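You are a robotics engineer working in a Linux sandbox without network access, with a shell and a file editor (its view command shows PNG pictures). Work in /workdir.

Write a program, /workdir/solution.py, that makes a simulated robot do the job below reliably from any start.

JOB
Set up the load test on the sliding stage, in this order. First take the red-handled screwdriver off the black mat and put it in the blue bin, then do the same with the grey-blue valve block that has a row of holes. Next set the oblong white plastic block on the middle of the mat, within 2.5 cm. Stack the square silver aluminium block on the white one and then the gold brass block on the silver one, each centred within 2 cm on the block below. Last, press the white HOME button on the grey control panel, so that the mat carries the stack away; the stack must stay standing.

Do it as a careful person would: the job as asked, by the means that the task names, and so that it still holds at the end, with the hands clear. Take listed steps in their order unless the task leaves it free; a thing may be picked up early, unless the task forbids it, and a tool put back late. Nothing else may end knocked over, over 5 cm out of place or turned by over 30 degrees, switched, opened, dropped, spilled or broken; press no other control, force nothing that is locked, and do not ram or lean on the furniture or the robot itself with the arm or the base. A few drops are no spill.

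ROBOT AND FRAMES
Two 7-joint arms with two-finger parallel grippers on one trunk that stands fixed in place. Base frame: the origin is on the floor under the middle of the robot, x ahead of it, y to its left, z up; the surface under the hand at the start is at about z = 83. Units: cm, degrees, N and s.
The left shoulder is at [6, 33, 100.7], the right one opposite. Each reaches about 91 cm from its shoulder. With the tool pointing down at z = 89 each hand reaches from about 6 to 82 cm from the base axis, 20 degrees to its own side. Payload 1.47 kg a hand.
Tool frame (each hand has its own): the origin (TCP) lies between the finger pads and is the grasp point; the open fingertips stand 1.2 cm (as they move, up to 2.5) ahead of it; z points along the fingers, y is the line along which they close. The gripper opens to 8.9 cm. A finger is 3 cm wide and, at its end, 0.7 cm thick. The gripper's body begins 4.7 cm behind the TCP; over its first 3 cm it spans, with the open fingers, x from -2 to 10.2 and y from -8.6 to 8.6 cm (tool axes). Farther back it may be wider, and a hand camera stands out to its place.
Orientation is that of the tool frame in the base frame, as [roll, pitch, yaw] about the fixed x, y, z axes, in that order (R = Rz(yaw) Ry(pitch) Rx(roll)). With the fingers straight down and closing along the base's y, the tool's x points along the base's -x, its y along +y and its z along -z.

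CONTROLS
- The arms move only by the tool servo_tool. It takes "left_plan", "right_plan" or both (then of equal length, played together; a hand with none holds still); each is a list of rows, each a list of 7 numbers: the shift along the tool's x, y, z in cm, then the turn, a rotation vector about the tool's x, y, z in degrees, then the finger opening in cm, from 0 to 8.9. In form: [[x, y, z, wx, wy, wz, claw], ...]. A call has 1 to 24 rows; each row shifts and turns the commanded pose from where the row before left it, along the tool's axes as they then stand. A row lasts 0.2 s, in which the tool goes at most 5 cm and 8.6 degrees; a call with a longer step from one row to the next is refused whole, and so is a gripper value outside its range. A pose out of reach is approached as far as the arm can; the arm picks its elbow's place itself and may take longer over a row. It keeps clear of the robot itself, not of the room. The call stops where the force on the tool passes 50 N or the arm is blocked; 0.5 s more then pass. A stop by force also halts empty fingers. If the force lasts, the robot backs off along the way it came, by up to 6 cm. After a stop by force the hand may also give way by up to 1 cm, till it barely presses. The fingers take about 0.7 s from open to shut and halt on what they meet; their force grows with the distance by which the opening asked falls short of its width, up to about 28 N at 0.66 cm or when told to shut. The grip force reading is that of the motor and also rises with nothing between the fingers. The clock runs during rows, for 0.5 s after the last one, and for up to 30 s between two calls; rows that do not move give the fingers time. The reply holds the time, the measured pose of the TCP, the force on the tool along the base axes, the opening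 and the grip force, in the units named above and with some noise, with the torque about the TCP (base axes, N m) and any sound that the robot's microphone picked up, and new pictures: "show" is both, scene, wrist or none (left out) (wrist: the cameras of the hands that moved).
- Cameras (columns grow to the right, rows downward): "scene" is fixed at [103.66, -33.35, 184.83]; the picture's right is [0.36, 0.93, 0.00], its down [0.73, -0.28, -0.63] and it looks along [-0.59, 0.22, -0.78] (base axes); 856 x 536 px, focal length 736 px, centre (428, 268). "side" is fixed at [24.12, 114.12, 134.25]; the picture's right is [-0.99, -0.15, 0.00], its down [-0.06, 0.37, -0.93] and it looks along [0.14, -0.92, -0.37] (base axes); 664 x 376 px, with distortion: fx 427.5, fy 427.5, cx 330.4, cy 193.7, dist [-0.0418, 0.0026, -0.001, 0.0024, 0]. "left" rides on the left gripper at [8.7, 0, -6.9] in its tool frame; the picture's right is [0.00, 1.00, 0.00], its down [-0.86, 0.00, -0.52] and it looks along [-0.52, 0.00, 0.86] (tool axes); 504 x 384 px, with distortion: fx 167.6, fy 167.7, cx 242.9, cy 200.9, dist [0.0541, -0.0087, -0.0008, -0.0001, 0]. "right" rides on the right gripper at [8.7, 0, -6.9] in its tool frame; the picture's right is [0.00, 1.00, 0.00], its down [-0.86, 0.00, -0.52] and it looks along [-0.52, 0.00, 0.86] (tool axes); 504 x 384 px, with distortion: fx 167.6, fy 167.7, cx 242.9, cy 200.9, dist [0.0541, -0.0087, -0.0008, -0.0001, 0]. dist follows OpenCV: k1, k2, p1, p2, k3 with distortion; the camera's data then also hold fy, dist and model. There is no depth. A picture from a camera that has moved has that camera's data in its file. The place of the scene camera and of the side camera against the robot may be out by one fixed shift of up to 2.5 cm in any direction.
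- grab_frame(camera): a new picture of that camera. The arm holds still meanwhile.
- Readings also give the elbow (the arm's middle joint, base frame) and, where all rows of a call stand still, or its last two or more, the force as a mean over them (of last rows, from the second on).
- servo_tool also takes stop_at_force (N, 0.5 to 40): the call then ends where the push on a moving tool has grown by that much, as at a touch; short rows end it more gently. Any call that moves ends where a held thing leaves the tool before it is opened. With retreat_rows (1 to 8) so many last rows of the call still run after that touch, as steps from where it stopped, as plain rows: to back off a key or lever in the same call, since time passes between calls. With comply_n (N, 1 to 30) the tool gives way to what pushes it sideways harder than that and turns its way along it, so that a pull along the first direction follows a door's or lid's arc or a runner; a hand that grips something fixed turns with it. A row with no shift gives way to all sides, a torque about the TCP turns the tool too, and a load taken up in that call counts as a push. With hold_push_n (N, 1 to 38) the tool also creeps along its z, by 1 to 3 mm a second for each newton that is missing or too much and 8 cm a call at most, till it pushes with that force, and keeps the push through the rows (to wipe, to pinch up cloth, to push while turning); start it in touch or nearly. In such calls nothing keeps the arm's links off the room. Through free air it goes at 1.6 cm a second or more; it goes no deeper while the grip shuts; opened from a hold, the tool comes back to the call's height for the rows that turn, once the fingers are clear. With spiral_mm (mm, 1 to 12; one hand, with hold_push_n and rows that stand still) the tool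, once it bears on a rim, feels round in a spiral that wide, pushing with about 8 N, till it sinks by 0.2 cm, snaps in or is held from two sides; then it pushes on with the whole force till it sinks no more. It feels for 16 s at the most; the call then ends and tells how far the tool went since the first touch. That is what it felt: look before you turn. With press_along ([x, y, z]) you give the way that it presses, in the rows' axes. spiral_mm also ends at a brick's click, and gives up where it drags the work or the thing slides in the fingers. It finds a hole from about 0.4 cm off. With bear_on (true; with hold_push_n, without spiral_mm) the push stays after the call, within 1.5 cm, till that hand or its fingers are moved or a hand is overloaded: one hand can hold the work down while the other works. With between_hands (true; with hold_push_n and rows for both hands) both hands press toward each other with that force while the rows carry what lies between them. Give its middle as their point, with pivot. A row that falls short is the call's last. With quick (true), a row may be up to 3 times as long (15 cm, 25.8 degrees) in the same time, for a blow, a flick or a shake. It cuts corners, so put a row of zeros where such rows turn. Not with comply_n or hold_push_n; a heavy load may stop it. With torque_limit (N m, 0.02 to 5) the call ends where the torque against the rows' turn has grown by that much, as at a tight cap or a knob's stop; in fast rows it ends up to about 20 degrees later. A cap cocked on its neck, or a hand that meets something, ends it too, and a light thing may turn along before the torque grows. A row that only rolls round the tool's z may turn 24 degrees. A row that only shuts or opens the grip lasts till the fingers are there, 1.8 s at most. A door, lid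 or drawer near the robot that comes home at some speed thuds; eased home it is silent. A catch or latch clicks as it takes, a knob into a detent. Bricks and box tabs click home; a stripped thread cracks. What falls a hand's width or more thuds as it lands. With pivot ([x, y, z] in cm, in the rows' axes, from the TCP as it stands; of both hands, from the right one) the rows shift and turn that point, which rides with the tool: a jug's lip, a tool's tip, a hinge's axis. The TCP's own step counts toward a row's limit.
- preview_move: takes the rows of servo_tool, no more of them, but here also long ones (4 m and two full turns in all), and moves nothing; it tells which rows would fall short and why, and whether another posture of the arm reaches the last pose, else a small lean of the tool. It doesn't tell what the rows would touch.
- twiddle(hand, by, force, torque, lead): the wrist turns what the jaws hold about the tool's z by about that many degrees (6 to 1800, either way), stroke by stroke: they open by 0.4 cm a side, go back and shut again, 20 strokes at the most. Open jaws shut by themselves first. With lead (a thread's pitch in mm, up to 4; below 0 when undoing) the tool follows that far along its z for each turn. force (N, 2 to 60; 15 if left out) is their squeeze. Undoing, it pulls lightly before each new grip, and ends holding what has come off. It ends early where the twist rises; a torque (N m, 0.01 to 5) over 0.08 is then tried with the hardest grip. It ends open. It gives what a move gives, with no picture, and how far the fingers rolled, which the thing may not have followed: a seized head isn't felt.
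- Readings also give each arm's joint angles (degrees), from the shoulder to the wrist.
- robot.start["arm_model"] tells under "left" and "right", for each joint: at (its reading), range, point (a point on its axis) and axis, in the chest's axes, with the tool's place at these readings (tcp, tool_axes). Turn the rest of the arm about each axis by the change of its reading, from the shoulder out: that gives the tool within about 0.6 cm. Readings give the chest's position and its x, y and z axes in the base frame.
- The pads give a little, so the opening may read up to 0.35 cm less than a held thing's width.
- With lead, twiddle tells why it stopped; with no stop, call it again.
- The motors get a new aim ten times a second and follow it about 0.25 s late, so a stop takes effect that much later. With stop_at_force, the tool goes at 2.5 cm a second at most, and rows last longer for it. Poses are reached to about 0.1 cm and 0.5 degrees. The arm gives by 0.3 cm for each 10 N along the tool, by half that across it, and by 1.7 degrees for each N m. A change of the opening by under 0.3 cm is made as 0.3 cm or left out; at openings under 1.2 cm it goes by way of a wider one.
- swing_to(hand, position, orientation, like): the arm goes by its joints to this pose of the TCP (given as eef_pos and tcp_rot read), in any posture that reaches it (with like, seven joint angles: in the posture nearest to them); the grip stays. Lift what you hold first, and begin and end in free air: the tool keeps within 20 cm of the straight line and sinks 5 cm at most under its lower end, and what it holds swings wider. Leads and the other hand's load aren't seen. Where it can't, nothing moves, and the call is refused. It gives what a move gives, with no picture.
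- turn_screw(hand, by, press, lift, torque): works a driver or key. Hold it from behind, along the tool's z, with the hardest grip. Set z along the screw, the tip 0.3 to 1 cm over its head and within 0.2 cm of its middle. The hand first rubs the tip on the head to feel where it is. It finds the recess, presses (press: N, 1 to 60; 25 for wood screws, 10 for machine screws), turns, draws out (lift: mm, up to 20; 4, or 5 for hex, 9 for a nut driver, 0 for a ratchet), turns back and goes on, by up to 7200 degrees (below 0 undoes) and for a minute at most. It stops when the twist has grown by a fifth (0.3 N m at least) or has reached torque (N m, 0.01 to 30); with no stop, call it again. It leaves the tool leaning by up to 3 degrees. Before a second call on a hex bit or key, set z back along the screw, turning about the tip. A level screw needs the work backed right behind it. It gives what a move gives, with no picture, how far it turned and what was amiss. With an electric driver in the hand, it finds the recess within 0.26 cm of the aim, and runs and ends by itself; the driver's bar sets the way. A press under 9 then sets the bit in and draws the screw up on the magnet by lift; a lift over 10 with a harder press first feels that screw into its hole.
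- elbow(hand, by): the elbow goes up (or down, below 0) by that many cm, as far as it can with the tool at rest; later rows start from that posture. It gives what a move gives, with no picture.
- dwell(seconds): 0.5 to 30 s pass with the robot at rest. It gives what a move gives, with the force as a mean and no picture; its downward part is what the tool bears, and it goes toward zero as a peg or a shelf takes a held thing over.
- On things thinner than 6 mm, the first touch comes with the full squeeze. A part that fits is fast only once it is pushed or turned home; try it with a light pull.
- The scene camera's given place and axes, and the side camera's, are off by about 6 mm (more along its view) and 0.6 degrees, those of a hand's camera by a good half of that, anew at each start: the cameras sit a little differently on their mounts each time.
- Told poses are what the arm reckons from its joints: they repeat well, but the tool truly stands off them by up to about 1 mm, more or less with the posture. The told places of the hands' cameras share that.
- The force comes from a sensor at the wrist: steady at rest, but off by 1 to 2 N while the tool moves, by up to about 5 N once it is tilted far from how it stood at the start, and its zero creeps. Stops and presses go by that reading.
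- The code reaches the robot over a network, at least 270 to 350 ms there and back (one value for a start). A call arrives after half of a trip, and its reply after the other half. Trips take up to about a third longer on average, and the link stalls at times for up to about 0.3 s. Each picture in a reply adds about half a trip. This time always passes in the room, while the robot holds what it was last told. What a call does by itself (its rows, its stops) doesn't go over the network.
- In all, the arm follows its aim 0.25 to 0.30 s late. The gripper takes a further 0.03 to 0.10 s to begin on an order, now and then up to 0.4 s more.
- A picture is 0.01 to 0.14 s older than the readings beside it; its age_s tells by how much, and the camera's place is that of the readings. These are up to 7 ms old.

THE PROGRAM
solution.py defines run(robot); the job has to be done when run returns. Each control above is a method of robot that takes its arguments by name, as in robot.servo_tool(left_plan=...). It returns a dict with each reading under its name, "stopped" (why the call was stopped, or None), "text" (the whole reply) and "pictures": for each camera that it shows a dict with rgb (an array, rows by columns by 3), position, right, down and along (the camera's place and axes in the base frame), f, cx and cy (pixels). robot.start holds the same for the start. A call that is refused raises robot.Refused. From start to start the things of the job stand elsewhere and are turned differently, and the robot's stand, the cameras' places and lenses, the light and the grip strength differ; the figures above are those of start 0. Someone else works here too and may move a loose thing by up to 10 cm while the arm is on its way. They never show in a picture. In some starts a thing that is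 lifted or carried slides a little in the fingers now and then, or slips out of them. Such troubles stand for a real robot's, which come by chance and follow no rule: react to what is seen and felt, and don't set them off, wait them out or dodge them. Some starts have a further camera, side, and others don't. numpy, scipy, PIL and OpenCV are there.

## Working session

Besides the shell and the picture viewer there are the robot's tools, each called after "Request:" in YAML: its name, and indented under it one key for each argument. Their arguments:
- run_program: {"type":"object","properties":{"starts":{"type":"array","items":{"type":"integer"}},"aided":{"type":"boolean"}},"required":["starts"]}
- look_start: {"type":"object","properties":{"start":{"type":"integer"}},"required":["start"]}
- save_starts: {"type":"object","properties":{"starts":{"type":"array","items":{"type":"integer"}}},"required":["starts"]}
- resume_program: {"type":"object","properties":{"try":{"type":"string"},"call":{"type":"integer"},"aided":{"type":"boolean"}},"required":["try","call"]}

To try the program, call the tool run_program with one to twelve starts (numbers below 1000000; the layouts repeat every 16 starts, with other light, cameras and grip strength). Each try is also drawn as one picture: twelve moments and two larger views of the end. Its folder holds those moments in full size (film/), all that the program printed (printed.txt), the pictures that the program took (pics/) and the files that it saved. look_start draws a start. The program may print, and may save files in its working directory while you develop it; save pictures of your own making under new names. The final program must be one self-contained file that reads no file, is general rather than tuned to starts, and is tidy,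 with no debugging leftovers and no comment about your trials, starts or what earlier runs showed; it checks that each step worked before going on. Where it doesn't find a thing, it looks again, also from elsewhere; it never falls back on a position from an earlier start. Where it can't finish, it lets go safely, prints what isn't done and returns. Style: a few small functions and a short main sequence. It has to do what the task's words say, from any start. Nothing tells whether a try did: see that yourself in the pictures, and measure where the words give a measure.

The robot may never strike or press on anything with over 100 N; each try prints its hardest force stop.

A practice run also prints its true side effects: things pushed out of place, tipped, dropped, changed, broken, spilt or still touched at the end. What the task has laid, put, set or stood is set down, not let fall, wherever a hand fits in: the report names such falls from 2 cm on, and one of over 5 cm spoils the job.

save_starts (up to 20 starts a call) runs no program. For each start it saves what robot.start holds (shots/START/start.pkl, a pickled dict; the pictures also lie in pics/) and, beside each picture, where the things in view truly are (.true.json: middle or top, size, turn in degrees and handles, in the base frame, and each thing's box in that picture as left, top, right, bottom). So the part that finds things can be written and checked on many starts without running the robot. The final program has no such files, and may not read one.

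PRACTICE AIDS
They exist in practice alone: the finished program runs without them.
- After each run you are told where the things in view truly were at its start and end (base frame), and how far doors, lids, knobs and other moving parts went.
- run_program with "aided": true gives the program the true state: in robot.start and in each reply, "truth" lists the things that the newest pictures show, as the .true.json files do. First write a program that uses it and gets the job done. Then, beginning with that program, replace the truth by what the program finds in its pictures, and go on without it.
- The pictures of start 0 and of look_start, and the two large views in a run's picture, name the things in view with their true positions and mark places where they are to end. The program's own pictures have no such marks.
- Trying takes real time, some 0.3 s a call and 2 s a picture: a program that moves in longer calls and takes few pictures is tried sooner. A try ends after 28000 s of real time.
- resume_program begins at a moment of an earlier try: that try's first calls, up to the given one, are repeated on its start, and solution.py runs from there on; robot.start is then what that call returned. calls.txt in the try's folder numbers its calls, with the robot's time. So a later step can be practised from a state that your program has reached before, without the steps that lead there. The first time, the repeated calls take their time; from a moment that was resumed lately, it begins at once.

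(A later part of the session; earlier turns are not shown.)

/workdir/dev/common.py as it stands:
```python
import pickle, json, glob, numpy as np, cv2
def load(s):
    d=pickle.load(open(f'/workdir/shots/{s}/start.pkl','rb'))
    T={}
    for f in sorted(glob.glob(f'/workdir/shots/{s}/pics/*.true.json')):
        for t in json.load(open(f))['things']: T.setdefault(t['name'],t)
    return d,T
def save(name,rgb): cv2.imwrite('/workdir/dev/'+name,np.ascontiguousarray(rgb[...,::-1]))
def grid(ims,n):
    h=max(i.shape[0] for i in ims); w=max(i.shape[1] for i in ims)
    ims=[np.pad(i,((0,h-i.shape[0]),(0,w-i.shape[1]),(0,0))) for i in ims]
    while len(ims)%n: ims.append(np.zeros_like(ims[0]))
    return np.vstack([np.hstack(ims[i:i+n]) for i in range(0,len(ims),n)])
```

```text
truly, at the end (base frame, cm): screwdriver middle [35.9, 33.1, 84.4], turned -90.0 degrees; parts bin middle [35.5, 33.8, 86.7], turned -152.0 degrees; valve block middle [37.5, 30.5, 86.2], turned 7.0 degrees; nylon test block middle [69.8, 69.4, 93.5], turned -89.0 degrees; black mat top [69.5, 69.2, 91.5], turned -90.0 degrees; aluminium test block middle [69.8, 69.6, 97.5], turned 90.0 degrees; brass test block middle [70.3, 69.4, 101.2], turned 90.0 degrees; home button middle [32.0, -42.0, 89.6], slid to -0.0 (shut 0.0, open 0.4); emergency stop middle [33.0, -53.0, 91.1], slid to 0.0 (shut 0.0, open 0.8); cycle button middle [32.0, -46.5, 89.6], slid to -0.0 (shut 0.0, open 0.4); speed selector middle [37.2, -47.2, 90.1], turned to 0.0 degrees (shut 0.0, open 60.0); reset button middle [37.0, -42.0, 89.6], slid to -0.0 (shut 0.0, open 0.4); jog right button middle [32.0, -37.5, 89.6], slid to -0.0 (shut 0.0, open 0.4); stage power switch middle [42.2, -53.0, 90.1], turned to 60.0 degrees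 (shut 0.0, open 60.0); recall button middle [37.0, -37.5, 89.6], slid to -0.0 (shut 0.0, open 0.4); jog left button middle [32.0, -33.0, 89.6], slid to -0.0 (shut 0.0, open 0.4)
truly, parts that move: home button slides from 0 (shut) to 4 (open) mm: -0 at the start, -0 to 3.3 on the way, -0 at the end; teach button slides from 0 (shut) to 4 (open) mm: -0 at the start, -0 to -0 on the way, -0 at the end; jog left button slides from 0 (shut) to 4 (open) mm: -0 at the start, -0 to -0 on the way, -0 at the end; recall button slides from 0 (shut) to 4 (open) mm: -0 at the start, -0 to -0 on the way, -0 at the end; jog right button slides from 0 (shut) to 4 (open) mm: -0 at the start, -0 to -0 on the way, -0 at the end; reset button slides from 0 (shut) to 4 (open) mm: -0 at the start, -0 to -0 on the way, -0 at the end; speed selector turns from 0 (shut) to 60 (open) degrees: 0 at the start, 0 to 0 on the way, 0 at the end; cycle button slides from 0 (shut) to 4 (open) mm: -0 at the start, -0 to -0 on the way, -0 at the end
Looking again: the white slipped out of the fingers
Looking again: the brass slipped out of the fingers

start 507: the program ran to its end; ended at 450 s after 129 calls; force stops 0; side effects: none; picture: runs/018_start507/film.png
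truly, at the start (base frame, cm): screwdriver middle [71.5, 16.2, 92.6], turned -90.0 degrees; parts bin middle [37.6, 52.2, 86.7], turned -77.0 degrees; valve block middle [61.5, 18.2, 93.5], turned -90.0 degrees; nylon test block middle [51.7, -18.8, 85.0], turned -26.0 degrees; black mat top [69.5, 26.2, 91.5], turned -90.0 degrees; aluminium test block middle [42.2, 7.8, 85.0], turned -61.0 degrees; brass test block middle [56.1, 3.3, 84.7], turned 82.0 degrees; home button middle [32.0, -37.0, 89.6], slid to -0.0 (shut 0.0, open 0.4); teach button middle [37.0, -28.0, 89.6], slid to -0.0 (shut 0.0, open 0.4); jog left button middle [32.0, -28.0, 89.6], slid to -0.0 (shut 0.0, open 0.4); recall button middle [37.0, -32.5, 89.6], slid to -0.0 (shut 0.0, open 0.4); jog right button middle [32.0, -32.5, 89.6], slid to -0.0 (shut 0.0, open 0.4); reset button middle [37.0, -37.0, 89.6], slid to -0.0 (shut 0.0, open 0.4)
truly, at the end (base frame, cm): screwdriver middle [38.6, 52.6, 84.5], turned -13.0 degrees; parts bin middle [37.6, 52.2, 86.7], turned -77.0 degrees; valve block middle [33.9, 49.8, 85.4], turned 164.0 degrees; nylon test block middle [69.8, 74.3, 93.5], turned -1.0 degrees; black mat top [69.5, 74.2, 91.5], turned -90.0 degrees; aluminium test block middle [70.0, 74.5, 97.5], turned -90.0 degrees; brass test block middle [70.3, 74.6, 101.2], turned 0.0 degrees; home button middle [32.0, -37.0, 89.6], slid to -0.0 (shut 0.0, open 0.4); emergency stop middle [33.0, -48.0, 91.1], slid to 0.0 (shut 0.0, open 0.8); cycle button middle [32.0, -41.5, 89.6], slid to -0.0 (shut 0.0, open 0.4); speed selector middle [37.2, -42.2, 90.1], turned to 0.0 degrees (shut 0.0, open 60.0); stage power switch middle [42.2, -48.0, 90.1], turned to 60.0 degrees (shut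 0.0, open 60.0); reset button middle [37.0, -37.0, 89.6], slid to -0.0 (shut 0.0, open 0.4); jog right button middle [32.0, -32.5, 89.6], slid to -0.0 (shut 0.0, open 0.4); recall button middle [37.0, -32.5, 89.6], slid to -0.0 (shut 0.0, open 0.4); stage control panel plug middle [41.8, -69.0, 93.0], turned -90.0 degrees
truly, parts that move: home button slides from 0 (shut) to 4 (open) mm: -0 at the start, -0 to 3.3 on the way, -0 at the end; teach button slides from 0 (shut) to 4 (open) mm: -0 at the start, -0 to -0 on the way, -0 at the end; jog left button slides from 0 (shut) to 4 (open) mm: -0 at the start, -0 to -0 on the way, -0 at the end; recall button slides from 0 (shut) to 4 (open) mm: -0 at the start, -0 to -0 on the way, -0 at the end; jog right button slides from 0 (shut) to 4 (open) mm: -0 at the start, -0 to -0 on the way, -0 at the end; reset button slides from 0 (shut) to 4 (open) mm: -0 at the start, -0 to -0 on the way, -0 at the end; speed selector turns from 0 (shut) to 60 (open) degrees: 0 at the start, 0 to 0 on the way, 0 at the end; cycle button slides from 0 (shut) to 4 (open) mm: -0 at the start, -0 to -0 on the way, -0 at the end

start 509: the program ran to its end; ended at 456 s after 127 calls; force stops 0; side effects: none; picture: runs/018_start509/film.png
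truly, at the start (base frame, cm): screwdriver middle [66.5, 21.2, 92.6], turned -90.0 degrees; parts bin middle [30.0, 47.2, 86.7], turned -37.0 degrees; valve block middle [56.5, 23.2, 93.5], turned -90.0 degrees; nylon test block middle [30.9, -15.2, 85.0], turned -90.0 degrees; black mat top [64.5, 31.2, 91.5], turned -90.0 degrees; aluminium test block middle [37.7, 2.6, 85.0], turned 64.0 degrees; brass test block middle [65.8, 9.6, 84.7], turned -72.0 degrees; home button middle [27.0, -32.0, 89.6], slid to -0.0 (shut 0.0, open 0.4); teach button middle [32.0, -23.0, 89.6], slid to -0.0 (shut 0.0, open 0.4); jog left button middle [27.0, -23.0, 89.6], slid to -0.0 (shut 0.0, open 0.4); recall button middle [32.0, -27.5, 89.6], slid to -0.0 (shut 0.0, open 0.4); jog right button middle [27.0, -27.5, 89.6], slid to -0.0 (shut 0.0, open 0.4); reset button middle [32.0, -32.0, 89.6], slid to -0.0 (shut 0.0, open 0.4); speed selector middle [32.2, -37.2, 90.1], turned to 0.0 degrees (shut 0.0, open 60.0); cycle button middle [27.0, -36.5, 89.6], slid to -0.0 (shut 0.0, open 0.4); stage power switch middle [37.2, -43.0, 90.1], turned to 60.0 degrees (shut 0.0, open 60.0)
truly, at the end (base frame, cm): screwdriver middle [30.2, 46.2, 84.5], turned -96.0 degrees; parts bin middle [29.9, 47.3, 86.7], turned -37.0 degrees; valve block middle [26.6, 45.4, 85.4], turned -99.0 degrees; nylon test block middle [64.8, 79.2, 93.5], turned -91.0 degrees; black mat top [64.5, 79.2, 91.5], turned -90.0 degrees; aluminium test block middle [64.8, 78.9, 97.5], turned 89.0 degrees; brass test block middle [64.8, 78.5, 101.2], turned -91.0 degrees; home button middle [27.0, -32.0, 89.6], slid to -0.0 (shut 0.0, open 0.4); emergency stop middle [28.0, -43.0, 91.1], slid to 0.0 (shut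 0.0, open 0.8); stage power switch middle [37.2, -43.0, 90.1], turned to 60.0 degrees (shut 0.0, open 60.0); speed selector middle [32.2, -37.2, 90.1], turned to 0.0 degrees (shut 0.0, open 60.0); stage control panel plug middle [36.7, -64.0, 93.0], turned -90.0 degrees; cycle button middle [27.0, -36.5, 89.6], slid to -0.0 (shut 0.0, open 0.4); reset button middle [32.0, -32.0, 89.6], slid to -0.0 (shut 0.0, open 0.4); stage control panel cord middle [32.1, -57.8, 84.4]; recall button middle [32.0, -27.5, 89.6], slid to -0.0 (shut 0.0, open 0.4)
truly, parts that move: home button slides from 0 (shut) to 4 (open) mm: -0 at the start, -0 to 3.3 on the way, -0 at the end; teach button slides from 0 (shut) to 4 (open) mm: -0 at the start, -0 to -0 on the way, -0 at the end; jog left button slides from 0 (shut) to 4 (open) mm: -0 at the start, -0 to -0 on the way, -0 at the end; recall button slides from 0 (shut) to 4 (open) mm: -0 at the start, -0 to -0 on the way, -0 at the end; jog right button slides from 0 (shut) to 4 (open) mm: -0 at the start, -0 to -0 on the way, -0 at the end; reset button slides from 0 (shut) to 4 (open) mm: -0 at the start, -0 to -0 on the way, -0 at the end; speed selector turns from 0 (shut) to 60 (open) degrees: 0 at the start, 0 to 0 on the way, 0 at the end; cycle button slides from 0 (shut) to 4 (open) mm: -0 at the start, -0 to -0 on the way, -0 at the end

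start 510: the program ran to its end; ended at 494 s after 142 calls; force stops 0; side effects: none; picture: runs/018_start510/film.png
truly, at the start (base frame, cm): screwdriver middle [66.5, 16.2, 92.6], turned -90.0 degrees; parts bin middle [29.5, 44.5, 86.7], turned -178.0 degrees; valve block middle [56.5, 18.2, 93.5], turned -90.0 degrees; nylon test block middle [43.8, -14.8, 85.0], turned 2.0 degrees; black mat top [64.5, 26.2, 91.5], turned -90.0 degrees; aluminium test block middle [31.0, 21.0, 85.0], turned -124.0 degrees; brass test block middle [53.7, 1.2, 84.7], turned -127.0 degrees; home button middle [27.0, -37.0, 89.6], slid to -0.0 (shut 0.0, open 0.4); teach button middle [32.0, -28.0, 89.6], slid to -0.0 (shut 0.0, open 0.4); jog left button middle [27.0, -28.0, 89.6], slid to -0.0 (shut 0.0, open 0.4); recall button middle [32.0, -32.5, 89.6], slid to -0.0 (shut 0.0, open 0.4); jog right button middle [27.0, -32.5, 89.6], slid to -0.0 (shut 0.0, open 0.4); reset button middle [32.0, -37.0, 89.6], slid to -0.0 (shut 0.0, open 0.4); speed selector middle [32.2, -42.2, 90.1], turned to 0.0 degrees (shut 0.0, open 60.0); 8 mm hex key middle [55.5, -6.0, 83.8], turned -88.0 degrees; hex key holder middle [58.4, -9.6, 84.2], turned -88.0 degrees
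truly, at the end (base frame, cm): screwdriver middle [27.7, 43.1, 84.5], turned -113.0 degrees; parts bin middle [29.5, 44.3, 86.7], turned -178.0 degrees; valve block middle [31.1, 40.1, 85.4], turned 55.0 degrees; nylon test block middle [64.4, 74.4, 93.5], turned 90.0 degrees; black mat top [64.5, 74.2, 91.5], turned -90.0 degrees; aluminium test block middle [64.5, 74.2, 97.5], turned 180.0 degrees; brass test block middle [64.6, 73.9, 101.2], turned -90.0 degrees; home button middle [27.0, -37.0, 89.6], slid to -0.0 (shut 0.0, open 0.4); emergency stop middle [28.0, -48.0, 91.1], slid to 0.0 (shut 0.0, open 0.8); speed selector middle [32.2, -42.2, 90.1], turned to 0.0 degrees (shut 0.0, open 60.0); stage power switch middle [37.2, -48.0, 90.1], turned to 60.0 degrees (shut 0.0, open 60.0); cycle button middle [27.0, -41.5, 89.6], slid to -0.0 (shut 0.0, open 0.4); reset button middle [32.0, -37.0, 89.6], slid to -0.0 (shut 0.0, open 0.4); recall button middle [32.0, -32.5, 89.6], slid to -0.0 (shut 0.0, open 0.4); jog right button middle [27.0, -32.5, 89.6], slid to -0.0 (shut 0.0, open 0.4); stage control panel plug middle [36.7, -69.0, 93.0], turned -90.0 degrees
truly, parts that move: home button slides from 0 (shut) to 4 (open) mm: -0 at the start, -0 to 3.4 on the way, -0 at the end; teach button slides from 0 (shut) to 4 (open) mm: -0 at the start, -0 to -0 on the way, -0 at the end; jog left button slides from 0 (shut) to 4 (open) mm: -0 at the start, -0 to -0 on the way, -0 at the end; recall button slides from 0 (shut) to 4 (open) mm: -0 at the start, -0 to -0 on the way, -0 at the end; jog right button slides from 0 (shut) to 4 (open) mm: -0 at the start, -0 to -0 on the way, -0 at the end; reset button slides from 0 (shut) to 4 (open) mm: -0 at the start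, -0 to -0 on the way, -0 at the end; speed selector turns from 0 (shut) to 60 (open) degrees: 0 at the start, 0 to 0 on the way, 0 at the end; cycle button slides from 0 (shut) to 4 (open) mm: -0 at the start, -0 to -0 on the way, -0 at the end
Looking again: the fingers did not close on the screwdriver

start 511: the program ran to its end; ended at 497 s after 136 calls; force stops 0; side effects: none; picture: runs/018_start511/film.png
truly, at the start (base frame, cm): screwdriver middle [66.5, 16.2, 92.6], turned -90.0 degrees; parts bin middle [30.8, 44.1, 86.7], turned 24.0 degrees; valve block middle [56.5, 18.2, 93.5], turned -90.0 degrees; nylon test block middle [31.6, 1.0, 85.0], turned -64.0 degrees; black mat top [64.5, 26.2, 91.5], turned -90.0 degrees; aluminium test block middle [48.2, 12.3, 85.0], turned 108.0 degrees; brass test block middle [41.9, -0.6, 84.7], turned 34.0 degrees; home button middle [27.0, -37.0, 89.6], slid to -0.0 (shut 0.0, open 0.4); teach button middle [32.0, -28.0, 89.6], slid to -0.0 (shut 0.0, open 0.4); jog left button middle [27.0, -28.0, 89.6], slid to -0.0 (shut 0.0, open 0.4); 8 mm hex key middle [55.5, -6.0, 83.8], turned -88.0 degrees; recall button middle [32.0, -32.5, 89.6], slid to -0.0 (shut 0.0, open 0.4); 7 mm hex key middle [56.0, -6.9, 83.8], turned -88.0 degrees; hex key holder middle [58.4, -9.6, 84.2], turned -88.0 degrees; 4 mm hex key middle [58.9, -6.4, 84.8], turned -88.0 degrees; 6 mm hex key middle [56.7, -8.1, 83.8], turned -88.0 degrees
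truly, at the end (base frame, cm): screwdriver middle [29.1, 42.7, 84.5], turned -91.0 degrees; parts bin middle [30.8, 44.1, 86.7], turned 24.0 degrees; valve block middle [33.8, 40.8, 85.4], turned -99.0 degrees; nylon test block middle [64.4, 73.4, 93.5], turned -90.0 degrees; black mat top [64.5, 74.2, 91.5], turned -90.0 degrees; aluminium test block middle [64.3, 73.1, 97.5], turned 180.0 degrees; brass test block middle [64.4, 72.8, 101.2], turned -1.0 degrees; home button middle [27.0, -37.0, 89.6], slid to -0.0 (shut 0.0, open 0.4); emergency stop middle [28.0, -48.0, 91.1], slid to 0.0 (shut 0.0, open 0.8); speed selector middle [32.2, -42.2, 90.1], turned to 0.0 degrees (shut 0.0, open 60.0); stage power switch middle [37.2, -48.0, 90.1], turned to 60.0 degrees (shut 0.0, open 60.0); cycle button middle [27.0, -41.5, 89.6], slid to -0.0 (shut 0.0, open 0.4); reset button middle [32.0, -37.0, 89.6], slid to -0.0 (shut 0.0, open 0.4); recall button middle [32.0, -32.5, 89.6], slid to -0.0 (shut 0.0, open 0.4); jog right button middle [27.0, -32.5, 89.6], slid to -0.0 (shut 0.0, open 0.4); teach button middle [32.0, -28.0, 89.6], slid to -0.0 (shut 0.0, open 0.4)
truly, parts that move: home button slides from 0 (shut) to 4 (open) mm: -0 at the start, -0 to 3.3 on the way, -0 at the end; teach button slides from 0 (shut) to 4 (open) mm: -0 at the start, -0 to -0 on the way, -0 at the end; jog left button slides from 0 (shut) to 4 (open) mm: -0 at the start, -0 to -0 on the way, -0 at the end; recall button slides from 0 (shut) to 4 (open) mm: -0 at the start, -0 to -0 on the way, -0 at the end; reset button slides from 0 (shut) to 4 (open) mm: -0 at the start, -0 to -0 on the way, -0 at the end; speed selector turns from 0 (shut) to 60 (open) degrees: 0 at the start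, 0 to 0 on the way, 0 at the end; jog right button slides from 0 (shut) to 4 (open) mm: -0 at the start, -0 to -0 on the way, -0 at the end; cycle button slides from 0 (shut) to 4 (open) mm: -0 at the start, -0 to -0 on the way, -0 at the end
Looking again: the screwdriver slipped out of the fingers

start 515: the program ran to its end; ended at 555 s after 140 calls; force stops 0; side effects: none; picture: runs/018_start515/film.png
truly, at the start (base frame, cm): screwdriver middle [66.5, 16.2, 92.6], turned -90.0 degrees; parts bin middle [33.7, 50.4, 86.7], turned 63.0 degrees; valve block middle [56.5, 18.2, 93.5], turned -90.0 degrees; nylon test block middle [42.7, -12.0, 85.0], turned 46.0 degrees; black mat top [64.5, 26.2, 91.5], turned -90.0 degrees; aluminium test block middle [55.6, 27.5, 85.0], turned -86.0 degrees; brass test block middle [34.0, -7.7, 84.7], turned 35.0 degrees; home button middle [27.0, -37.0, 89.6], slid to -0.0 (shut 0.0, open 0.4); teach button middle [32.0, -28.0, 89.6], slid to -0.0 (shut 0.0, open 0.4); jog left button middle [27.0, -28.0, 89.6], slid to -0.0 (shut 0.0, open 0.4); recall button middle [32.0, -32.5, 89.6], slid to -0.0 (shut 0.0, open 0.4); 8 mm hex key middle [55.5, -6.0, 83.8], turned -88.0 degrees; jog right button middle [27.0, -32.5, 89.6], slid to -0.0 (shut 0.0, open 0.4); hex key holder middle [58.4, -9.6, 84.2], turned -88.0 degrees; 7 mm hex key middle [56.0, -6.9, 83.8], turned -88.0 degrees; 4 mm hex key middle [58.9, -6.4, 84.8], turned -88.0 degrees
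truly, at the end (base frame, cm): screwdriver middle [34.7, 50.1, 84.5], turned -54.0 degrees; parts bin middle [33.7, 50.4, 86.7], turned 63.0 degrees; valve block middle [29.4, 51.2, 85.4], turned -54.0 degrees; nylon test block middle [65.1, 74.2, 93.5], turned 90.0 degrees; black mat top [64.6, 74.2, 91.5], turned -90.0 degrees; aluminium test block middle [65.1, 74.0, 97.5], turned -90.0 degrees; brass test block middle [65.4, 74.0, 101.2], turned -1.0 degrees; home button middle [27.0, -37.0, 89.6], slid to -0.0 (shut 0.0, open 0.4); emergency stop middle [28.0, -48.0, 91.1], slid to 0.0 (shut 0.0, open 0.8); speed selector middle [32.2, -42.2, 90.1], turned to 0.0 degrees (shut 0.0, open 60.0); stage power switch middle [37.2, -48.0, 90.1], turned to 60.0 degrees (shut 0.0, open 60.0); cycle button middle [27.0, -41.5, 89.6], slid to -0.0 (shut 0.0, open 0.4); reset button middle [32.0, -37.0, 89.6], slid to -0.0 (shut 0.0, open 0.4); recall button middle [32.0, -32.5, 89.6], slid to -0.0 (shut 0.0, open 0.4); jog right button middle [27.0, -32.5, 89.6], slid to -0.0 (shut 0.0, open 0.4); stage control panel plug middle [36.7, -69.0, 93.0], turned -90.0 degrees
truly, parts that move: home button slides from 0 (shut) to 4 (open) mm: -0 at the start, -0 to 3.4 on the way, -0 at the end; teach button slides from 0 (shut) to 4 (open) mm: -0 at the start, -0 to -0 on the way, -0 at the end; jog left button slides from 0 (shut) to 4 (open) mm: -0 at the start, -0 to -0 on the way, -0 at the end; recall button slides from 0 (shut) to 4 (open) mm: -0 at the start, -0 to -0 on the way, -0 at the end; jog right button slides from 0 (shut) to 4 (open) mm: -0 at the start, -0 to -0 on the way, -0 at the end; reset button slides from 0 (shut) to 4 (open) mm: -0 at the start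, -0 to -0 on the way, -0 at the end; speed selector turns from 0 (shut) to 60 (open) degrees: 0 at the start, 0 to 0 on the way, 0 at the end; cycle button slides from 0 (shut) to 4 (open) mm: -0 at the start, -0 to -0 on the way, -0 at the end
```

```bash
cd /workdir/runs; cut -c1-200 018_start498/log.txt | awk -F'[][]' '$2<760' | tail -n +22 | grep -v "see \(brass\|silver\)" | head -130
```

```text
[83]   see valve n=11 0.94 [-0.02 -0.16  0.  ] -1 | 0.15 [ 1.45 -2.8   0.  ] 83
[83]   see white n=11 1.06 [-0.02 -0.15  0.  ] 0 | 0.46 [ 6.2  18.69  0.  ] 7
[83] survey  (63s)
[117]   view 11 left [ 62.  14. 103.  29.   4.] [  -2.   23.   29.   80.  -15.   77. -124.] el 126.0
[117]   see valve n=1 1.09 [-0.06 -0.19  0.  ] -0 | 0.08 [-14.84 -15.39  -8.5 ] 86
[117] plan_grip left valve 0.05 [-0.   -0.01  1.79] [89.92 -1.08] back [0.   0.33 5.99] open 5.8 (2s)
[117] plan_grip left valve 0.07 [ 0.   -0.02  1.72] [90.92  1.21] back [-0.05  3.28  8.38] open 5.6 (2s)
[126]   view 12 left [ 61.  21. 104.  91.   1.] [ -3.  19.  19.  82.  -7.  80. -72.] el 127.0
[126]   see valve n=1 1.27 [ 0.01 -0.13  0.  ] -0 | 0.09 [2.32 2.2  0.  ] -90
[136] take valve gap 2.8 F 27.8 (3s)
[136] plan_set_down valve 0.20 rest [48.43 51.05 87.14 90.    1.1 ] low [0.  0.  1.3 0.  0. ] (16s)
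[158]   view 13 left [48. 51. 96. 90.  1.] [ -25.   -2.    3.  119.   -1.   62. -112.] el 130.0
[158] check_grip [ 0.    0.28 -0.4 ] held [-0.28  0.    2.14] err [ 0.    0.18 -0.3 ] -0 (0s)
[158]   see bin n=1 1.71 [-0.02 -0.08  0.05] -0 | 0.77 [-5.87 -3.59  0.05] -0
[166]   stop: 9 (left hand): the force on the tool changed by as much as w [48.45 50.88 87.2  90.1   0.9 ] F [ 0.6 -0.1 -2.1] gap 2.8
[174]   view 14 left [ 53.  54.  98. 121.   9.] [-22.   9.   2. 103. -10.  70. -74.] el 129.0
[174]   see valve n=1 1.02 [ 0.05 -0.06  0.  ] -0 | 0.07 [  6.13 -15.67   8.1 ] 82
[180]   view 15 left [ 47.  11.  98. 171.  12.] [  9.   8.  18. 104.   1.  79.  18.] el 129.0
[180]   see white n=1 1.25 [ 0.06 -0.08  0.  ] 1 | 0.16 [10.64  6.47  8.5 ] -12
[180] plan_grip left white 0.11 [-0.08 -0.02  0.92] [192.87  -8.66] back [-6.77 -1.55  4.65] open 8.8 (4s)
[180] plan_grip left white 0.08 [-0.1  -0.02  0.92] [191.78  -7.85] back [0.28 0.06 6.1 ] open 8.9 (4s)
[192]   view 16 left [ 47.   5.  92. 192.  -8.] [ 16.   5.  21. 121. -10.  50.  55.] el 130.0
[192]   see white n=1 1.32 [ 0.06 -0.09  0.  ] 0 | 0.10 [10.73  4.92  8.5 ] 82
[200] take white gap 5.99 F 27.7 (5s)
[200] plan_set_down white 1.30 rest [ 69.61  26.19  94.36 179.92  -7.8 ] low [0.  0.  1.3 0.  0. ] (0s)
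[206]   view 17 left [ 70.  26.  99. 180.  -8.] [-1. 28. 11. 79. -7. 66. 10.] el 124.0
[206] check_grip [-0.05 -0.01 -0.14] held [-0.09  0.01  0.97] err [ 0.01  0.02 -0.09] -0 (0s)
[209]   stop: 6 (left hand): the force on the tool changed by as much as w [ 69.78  26.2   96.53 179.96  -7.8 ] F [-0.3 -0.1  0.8] gap 5.99
[220]   view 18 left [ 63.  27. 109. 275.  16.] [ 0. 17. -1. 77. 17. 85. 93.] el 127.0
[227]   view 19 left [ 53.  21. 108. 225. -17.] [ 13.  -6.   7. 108. -16.  71.  70.] el 130.0
[240]   view 20 left [ 42.   0. 110.  -0.  25.] [  32.  -12.   16.  114.  -17.   62. -126.] el 130.0
[240]   see mat n=3 1.04 [0.08 0.32 0.  ] -1 | 0.50 [0.25 4.52 0.  ] -0
[240] survey  (12s)
[240] plan_set_down white 0.27 rest [ 32.05  -8.26  86.   350.4   -8.7 ] low [0.  0.  1.3 0.  0. ] (2s)
[250]   view 21 left [ 32.  -8.  90. -10.  -8.] [  36.   12.   20.  112.    2.   62. -134.] el 128.0
[250] check_grip [ 0.07 -0.01 -0.13] held [-0.18  0.01  1.08] err [ 0.07 -0.06 -0.17] 0 (0s)
[255]   stop: 9 (left hand): the force on the tool changed by as much as w [32.02 -8.34 85.93 -9.69 -8.6 ] F [1.  0.2 0.5] gap 5.99
[262]   view 22 left [30. -6. 97. -3.  3.] [  37.   -3.   22.  121.   -2.   60. -123.] el 130.0
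[262]   see white n=1 1.29 [-0.17 -0.1   0.  ] -0 | 0.26 [-9.87  9.26  0.  ] -82
[262] plan_grip left white 0.07 [-0.09  0.02  0.79] [350.54   3.37] back [-1.7   0.28  5.75] open 8.9 (4s)
[262] plan_grip left white 0.07 [-0.06  0.01  0.82] [351.35   3.25] back [ 1.59 -0.24  6.1 ] open 8.9 (4s)
[273]   view 23 left [33. -9. 92. -9.  4.] [  37.    7.   22.  118.   -7.   54. -126.] el 129.0
[273]   see white n=1 1.26 [-0.12 -0.13  0.  ] 0 | 0.33 [-8.51 -3.9   0.  ] 9
[281] take white gap 5.99 F 27.9 (4s)
[281] plan_set_down white 1.60 rest [69.58 26.42 94.27 89.45  2.9 ] low [0.  0.  1.3 0.  0. ] (0s)
[291]   view 24 left [70. 26. 99. 89.  3.] [ 10.  36.  -6.  64.   0.  81. -85.] el 121.0
[291] check_grip [-0.   -0.03 -0.27] held [-0.01  0.    1.04] err [-0.02 -0.11 -0.19] 0 (0s)
[293]   stop: 6 (left hand): the force on the tool changed by as much as w [69.65 26.46 96.47 89.58  2.5 ] F [ 0.5  0.3 -0.2] gap 5.99
[302]   view 25 left [ 64.  27. 108.  72.  24.] [ 21.  19.  -7.  77. -22.  83. -91.] el 127.0
[309]   view 26 left [ 55.  15. 107.  86.   5.] [ 24.   9.  -2.  88.  -4.  84. -72.] el 129.0
[317]   view 27 left [ 38.   5. 111.   0.  21.] [  39.  -22.    8.  121.  -14.   66. -129.] el 130.0
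[317]   see mat n=3 1.24 [0.05 0.05 0.  ] 0 | 0.46 [0.1  2.78 0.  ] 0
[317]   see bin n=3 1.36 [ 0.3  -0.35  0.05] -0 | 0.29 [-1.07 -4.9   0.05] 90
[317] survey  (13s)
[317] plan_set_down white 0.25 rest [ 32.18  -8.55  86.04 357.56   3.3 ] low [0.  0.  1.3 0.  0. ] (2s)
[329]   view 28 left [32. -8. 90. -3.  3.] [  44.    7.   15.  120.   -6.   52. -120.] el 129.0
[329] check_grip [ 0.18 -0.01  0.01] held [-0.18 -0.    1.04] err [ 0.09 -0.01 -0.18] 0 (0s)
[334]   stop: 9 (left hand): the force on the tool changed by as much as w [32.04 -8.6  85.89 -2.29  3.4 ] F [0.4 0.3 0.4] gap 5.99
[349]   view 29 left [ 39.  58.  97. 271.  12.] [ -9.  -5. -31. 121.   7.  72.  48.] el 130.0
[349]   see screwdriver n=1 0.60 [-27.97  36.14  -8.5 ] 121 | 0.29 [-27.56  29.98  -8.5 ] 26
[349] plan_grip left screwdriver 10.48 [-1.98 -1.54  3.11] [216.02   5.75] back [5.96 4.33 6.13] open 5.4 (11s)
[349] plan_grip right screwdriver 98.63 [-1.09 -2.39  3.5 ] [236.24 -65.  ] back [-1.15 -1.72 13.58] open 8.4 (16s)
[349] plan_grip left screwdriver 10.08 [-1.08 -1.06  2.85] [ 39.3  -19.98] back [ 6.68  5.46 10.75] open 5.3 (17s)
[389]   view 30 left [ 49.  62.  98.  39. -20.] [ -34.   27.   -1.   78.    2.   96. -175.] el 124.0
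[417]   view 31 left [ 51.  56.  99. 253.  14.] [-22.  15. -11.  94.  12.  82.  38.] el 128.0
[425]   view 32 left [ 56.  31. 116. 192.  -2.] [-2.  6.  5. 78. -1. 94. 15.] el 129.0
[437]   view 33 left [ 38.   2. 118.  19.   5.] [  17.   -4.   28.   86.   -3.   94. -116.] el 130.0
[437]   see mat n=3 1.14 [ 0.16 -0.16  0.  ] 1 | 0.37 [ 0.21 -3.79  0.  ] -0
[437]   see bin n=3 1.56 [ 0.05 -0.13  0.05] -1
[437]   see screwdriver n=3 0.64 [-28.77  23.76  -8.5 ] -142 | 0.60 [-27.97  36.14  -8.5 ] 121
[437]   see valve n=3 1.18 [ 0.13 -0.08  0.  ] -2 | -0.01 [ 2.75 -2.09 -0.4 ] 90
[437]   see white n=3 1.12 [-0.1  -0.11  0.  ] -1 | 0.04 [-10.67   7.19   0.  ] 68
[437] survey  (17s)
[450]   view 34 left [37. 40. 98. 60. 11.] [  -6.  -37.   -2.  149.  -11.   62. -123.] el 127.0
[450]   see screwdriver n=1 0.10 [-23.28  17.19  -8.5 ] -142 | 0.09 [-49.13   8.22  -8.5 ] -89
[457]   view 35 left [ 36.  38. 100.  63.   9.] [  -5.  -38.    0.  146.   -8.   67. -119.] el 127.0
[463]   view 36 left [ 31.  16. 110.   8.   7.] [  20.  -38.   12.  129.    3.   83. -142.] el 127.0
[476]   view 37 left [ 44.  53. 100. 259.   5.] [-38.  -6.   7. 118.   5.  71.  47.] el 130.0
[476]   see mat n=3 0.82 [ 0.08 -0.69  0.  ] 0 | 0.30 [0.1  3.06 0.  ] 1
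[476]   see bin n=3 1.40 [-0.03 -0.02  0.05] 1 | 0.42 [ 4.89 -0.51  0.05] -89
[476]   see valve n=3 1.20 [ 0.11 -0.16  0.  ] 0 | 0.09 [ 2.94 -2.09 -0.4 ] -90
[476]   see white n=3 1.15 [-0.15 -0.11  0.  ] -1 | 0.22 [-8.66  1.32  0.  ] 2
[476]   see screwdriver n=3 0.90 [-0.07  0.51  0.  ] 7 | 0.13 [-33.62  30.72  -8.5 ] 38
[476] survey  (17s)
[491]   view 38 left [ 62.  24. 103. 252.   6.] [-14.  22.  27.  81.  -4.  80.  84.] el 126.0
[491]   see screwdriver n=1 0.90 [-0.38 -0.09  0.  ] 1 | 0.09 [-11.57 -14.61  -8.5 ] 90
[491] plan_grip left screwdriver 0.41 [-0.02 -0.77  1.74] [-82.73   0.54] back [-0.59  4.62  3.79] open 6.3 (2s)
[491] plan_grip left screwdriver 0.45 [ 0.01 -0.98  1.83] [-84.1    0.46] back [-0.5   4.85  3.5 ] open 5.1 (2s)
[500]   view 39 left [ 71.  25.  98. 276.   0.] [ -4.  40.  19.  60. -12.  82. 108.] el 120.0
[500]   see screwdriver n=1 1.35 [-0.15 -0.22 -0.  ] -0 | 0.09 [-14.86 -17.72  -8.5 ] 82
[508] take screwdriver gap 2.52 F 27.5 (3s)
[508] plan_set_down screwdriver 2.92 rest [ 51.67  56.02  87.56 248.81   0.4 ] low [0.  0.  0.1 0.  0. ] (19s)
[534]   view 40 left [ 52.  56.  96. 248.   0.] [-40.   9.  14. 107.  -2.  64.  44.] el 129.0
[534] check_grip [0. 0. 0.] held [ 1.1  -0.    1.85] err [-0.13 -0.2   0.04] 0 (0s)
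[538]   stop: 14 (left hand): the force on the tool changed by as much as  [ 51.81  56.    90.4  248.9    0.5 ] F [0.5 0.3 0.6] gap 2.49
[548]   view 41 left [ 38.  46. 100. 301.  -1.] [-42. -26.  18. 136.   7.  69.  92.] el 129.0
[558]   view 42 left [ 49.  23. 112. 176. -13.] [-12. -18.  22. 113.   6.  71.   5.] el 130.0
[566]   view 43 left [ 51.  13. 118. 179. -19.] [-10. -12.  33.  99.  -1.  74.  22.] el 130.0
[566]   see mat n=3 1.03 [ 0.37 -0.2   0.  ] -0 | 0.43 [-6.93 -0.17  0.  ] -0
[566]   see bin n=3 1.32 [-0.21 -0.01  0.05] 0 | 0.39 [ 2.13 -2.82  0.05] 0
[566]   see valve n=3 1.13 [-0.05 -0.11  0.  ] 1 | -0.02 [ 2.6  -2.04 -0.4 ] -85
[566]   see white n=3 1.02 [0.16 0.01 0.  ] -2 | 0.13 [-11.67 -11.47   0.  ] 77
[566] survey  (14s)
[566] plan_set_down screwdriver 0.60 rest [ 38.88   6.59  85.96 205.76   0.4 ] low [0.  0.  1.3 0.  0. ] (3s)
[579]   view 44 left [ 39.   7.  90. 206.   0.] [ -8.  -6.  46. 133.   6.  52.  59.] el 130.0
[579] check_grip [0. 0. 0.] held [ 1.1  -0.    1.85] err [-0.18 -0.02  0.09] 0 (0s)
[584]   stop: 8 (left hand): the force on the tool changed by as much as w [ 38.92   6.64  86.01 206.     0.4 ] F [0.4 0.2 0.3] gap 2.49
[592]   view 45 left [ 38.   3.  97. 152.  12.] [ -2.   5.  45. 110.  -1.  78.  16.] el 130.0
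[592]   see screwdriver n=1 1.38 [ 0.27 -0.53  0.  ] -1
[592] plan_grip left screwdriver 0.32 [-0.66 -0.33  1.76] [-158.45    0.44] back [-1.84 -0.73  6.15] open 6.0 (2s)
[592] plan_grip left screwdriver 0.32 [-0.97 -0.45  1.75] [-157.76    0.07] back [2.7  1.11 5.24] open 5.9 (2s)
[601]   view 46 left [ 42.   7.  91. 202.   0.] [ -5.  -2.  40. 128.   2.  53.  56.] el 130.0
[601]   see screwdriver n=1 1.30 [-0.08 -0.27  0.  ] -0 | 0.09 [ 2.51 -0.5   0.  ] -28
[609] take screwdriver gap 2.52 F 28.1 (3s)
[609] plan_set_down screwdriver 3.08 rest [48.71 50.03 87.47 68.11  0.3 ] low [0.   0.   0.11 0.   0.  ] (21s)
[637]   view 47 left [49. 50. 96. 68.  0.] [ -23.   -1.    1.  120.   -0.   60. -134.] el 130.0
[637] check_grip [0. 0. 0.] held [1.15 0.   1.76] err [ 0.02  0.05 -0.03] 0 (0s)
[641]   stop: 14 (left hand): the force on the tool changed by as much as  [48.76 49.96 90.26 68.2   0.4 ] F [0.9 0.2 0.8] gap 2.49
[651]   view 48 left [ 40.  42. 100. 112.   4.] [-22. -24.   8. 134.  -1.  70. -82.] el 130.0
[659]   view 49 left [ 46.  27. 110. 178. -15.] [-28. -30.  28. 124.  16.  69.  -7.] el 128.0
[669]   view 50 left [ 29.  41. 106. 313.  -1.] [-65. -55.  27. 138.  21.  93.  85.] el 121.0
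[669]   see mat n=3 0.96 [ 0.33 -0.62  0.  ] -0 | 0.41 [0.33 5.05 0.  ] -0
[669]   see bin n=3 1.25 [ 0.06 -0.3   0.05] -0 | 0.52 [2.62 1.67 0.05] -1
[669]   see valve n=3 1.12 [ 0.05 -0.25  0.  ] -1 | -0.04 [-2.62  2.03 -0.4 ] -90
[669]   see white n=3 1.12 [ 0.09 -0.03  0.  ] -0 | 0.16 [  5.94 -11.43   0.  ] -87
[669] survey  (14s)
[669] plan_set_down screwdriver 0.75 rest [ 39.1    6.71  85.87 204.16   0.3 ] low [0.  0.  1.3 0.  0. ] (2s)
[682]   view 51 left [ 39.   7.  90. 205.   0.] [-43. -22.  77. 132.  26.  56.  43.] el 128.0
[682] check_grip [0. 0. 0.] held [1.15 0.   1.76] err [-0.12 -0.1   0.04] 1 (0s)
[686]   stop: 8 (left hand): the force on the tool changed by as much as w [ 39.14   6.71  85.91 204.1    0.3 ] F [ 0.5 -0.3  0.5] gap 2.49
```

View /workdir/runs/018_start498/film.png

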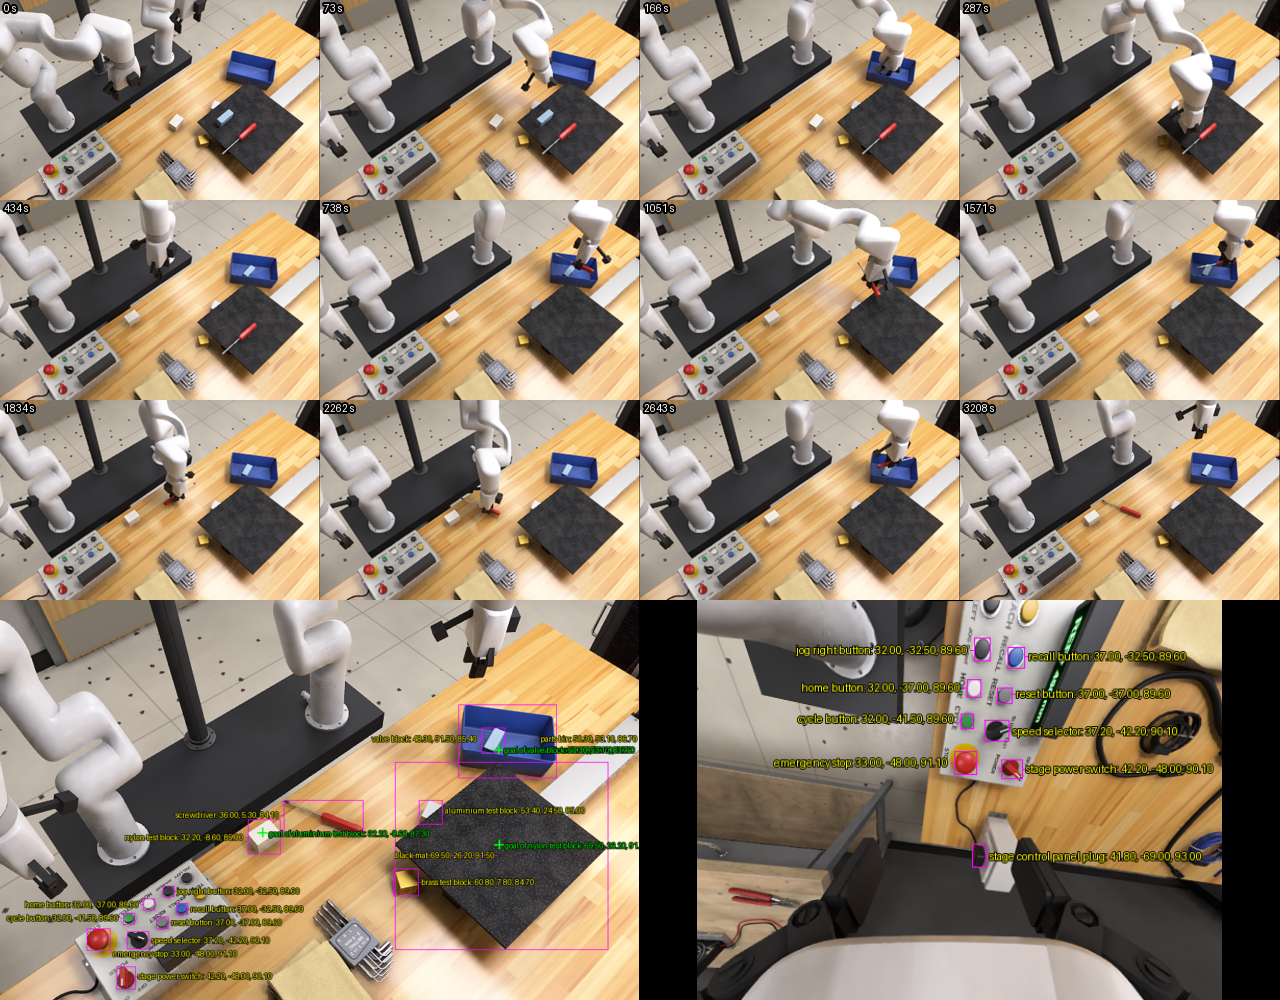

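```bash
cd /workdir/runs; head -24 018_start498/log.txt | cut -c1-200; cd ../dev; cat t6.py; python vw.py 018_start498 3 4 5 6 7 8 9 10 29
```

```text
[10]   view 0 right [ 38. -21. 114. -39.   3.] [  24.  -25.   -1.  113.   -3.   90. -118.] el 130.0
[14]   view 1 right [ 34. -42. 112. -89.   4.] [  4. -37. -11. 124. -11.  92. -97.] el 127.0
[17]   view 2 right [ 31. -50. 116. -89.   2.] [   2.  -35.  -21.  114.  -14.   98. -108.] el 128.0
[17] camera_shift [ 0.04  0.08 -0.52] (0s)
[17] white_balance [1.   1.04 1.03] (0s)
[23]   view 3 left [ 41.   6. 112. 156. -21.] [  5. -27.  27. 121.  10.  63.   5.] el 129.0
[29]   view 4 left [ 40. -13. 110.  48.   1.] [ 31.  26.  36.  65. -16.  94. -70.] el 125.0
[32]   view 5 left [ 36.   7. 110.  23.   2.] [  10.  -19.   26.  112.    7.   84. -122.] el 130.0
[38]   view 6 left [ 41.  30. 114. 115.   1.] [-15. -24.  15. 111.   6.  93. -66.] el 129.0
[42]   view 7 left [ 41.  42. 114.  64.  -1.] [ -10.  -20.   -4.  108.   -0.   92. -130.] el 130.0
[42] camera_shift [-0.15  0.09  0.09] (0s)
[42] white_balance [1.1  1.08 1.  ] (0s)
[42] find_panel [ 32.   -36.75  90.  ] 0 (2s)
[42]   see mat n=8 1.01 [ 0.23 -0.19  0.  ] 0 | 0.53 [ 0.22 -2.76  0.  ] -0
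[42]   see bin n=8 1.23 [ 0.03 -0.32  0.05] -0 | 0.59 [-5.31 -3.49  0.05] -0
[65]   view 8 left [ 51.  50. 104. 261.  -5.] [-27.  -2.   8. 108.  -4.  72.  63.] el 130.0
[77]   view 9 left [46. 23. 97. 35. 30.] [   4.  -23.   20.  146.  -27.   43. -104.] el 130.0
[83]   view 10 left [63. -3. 99. 20. 19.] [  20.   36.   27.   70.  -34.   70. -109.] el 122.0
[83]   see mat n=11 1.08 [ 0.19 -0.01  0.  ] -0 | 0.43 [ 0.2  -4.88  0.  ] -0
[83]   see bin n=11 1.40 [-0.01 -0.12  0.05] -0 | 0.49 [-5.32 -3.28  0.05] -1
[83]   see screwdriver n=11 0.80 [-27.97  36.14  -8.5 ] 121 | 0.80 [-0.81 -0.07  0.  ] 2
[83]   see valve n=11 0.94 [-0.02 -0.16  0.  ] -1 | 0.15 [ 1.45 -2.8   0.  ] 83
[83]   see white n=11 1.06 [-0.02 -0.15  0.  ] 0 | 0.46 [ 6.2  18.69  0.  ] 7
[83]   see silver n=11 0.94 [-0.08 -0.24  0.  ] 0 | 0.41 [ -6.59 -19.78   0.  ] -10
from vw import *
import types
for run in sys.argv[1:]:
    R=raws(run); V=[mkview(r) for r in R[3:11]]; T=R[10]['truth']
    cell=types.SimpleNamespace(things={},lost={})
    identify(cell,V,['mat']); identify(cell,V,['bin'])
    out=[]
    for n in GOALS:
        S=sorted(candidates(cell,V,n),key=lambda s:-s[0]); t=tbox(n,T)
        out.append(f"{n} {max([q for q,b in S if apart(b,t)<2],default=0):.2f}/{max([q for q,b in S if apart(b,t)>=2],default=0):.2f}")
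    print(run,R[3]['gains'],*out)
```

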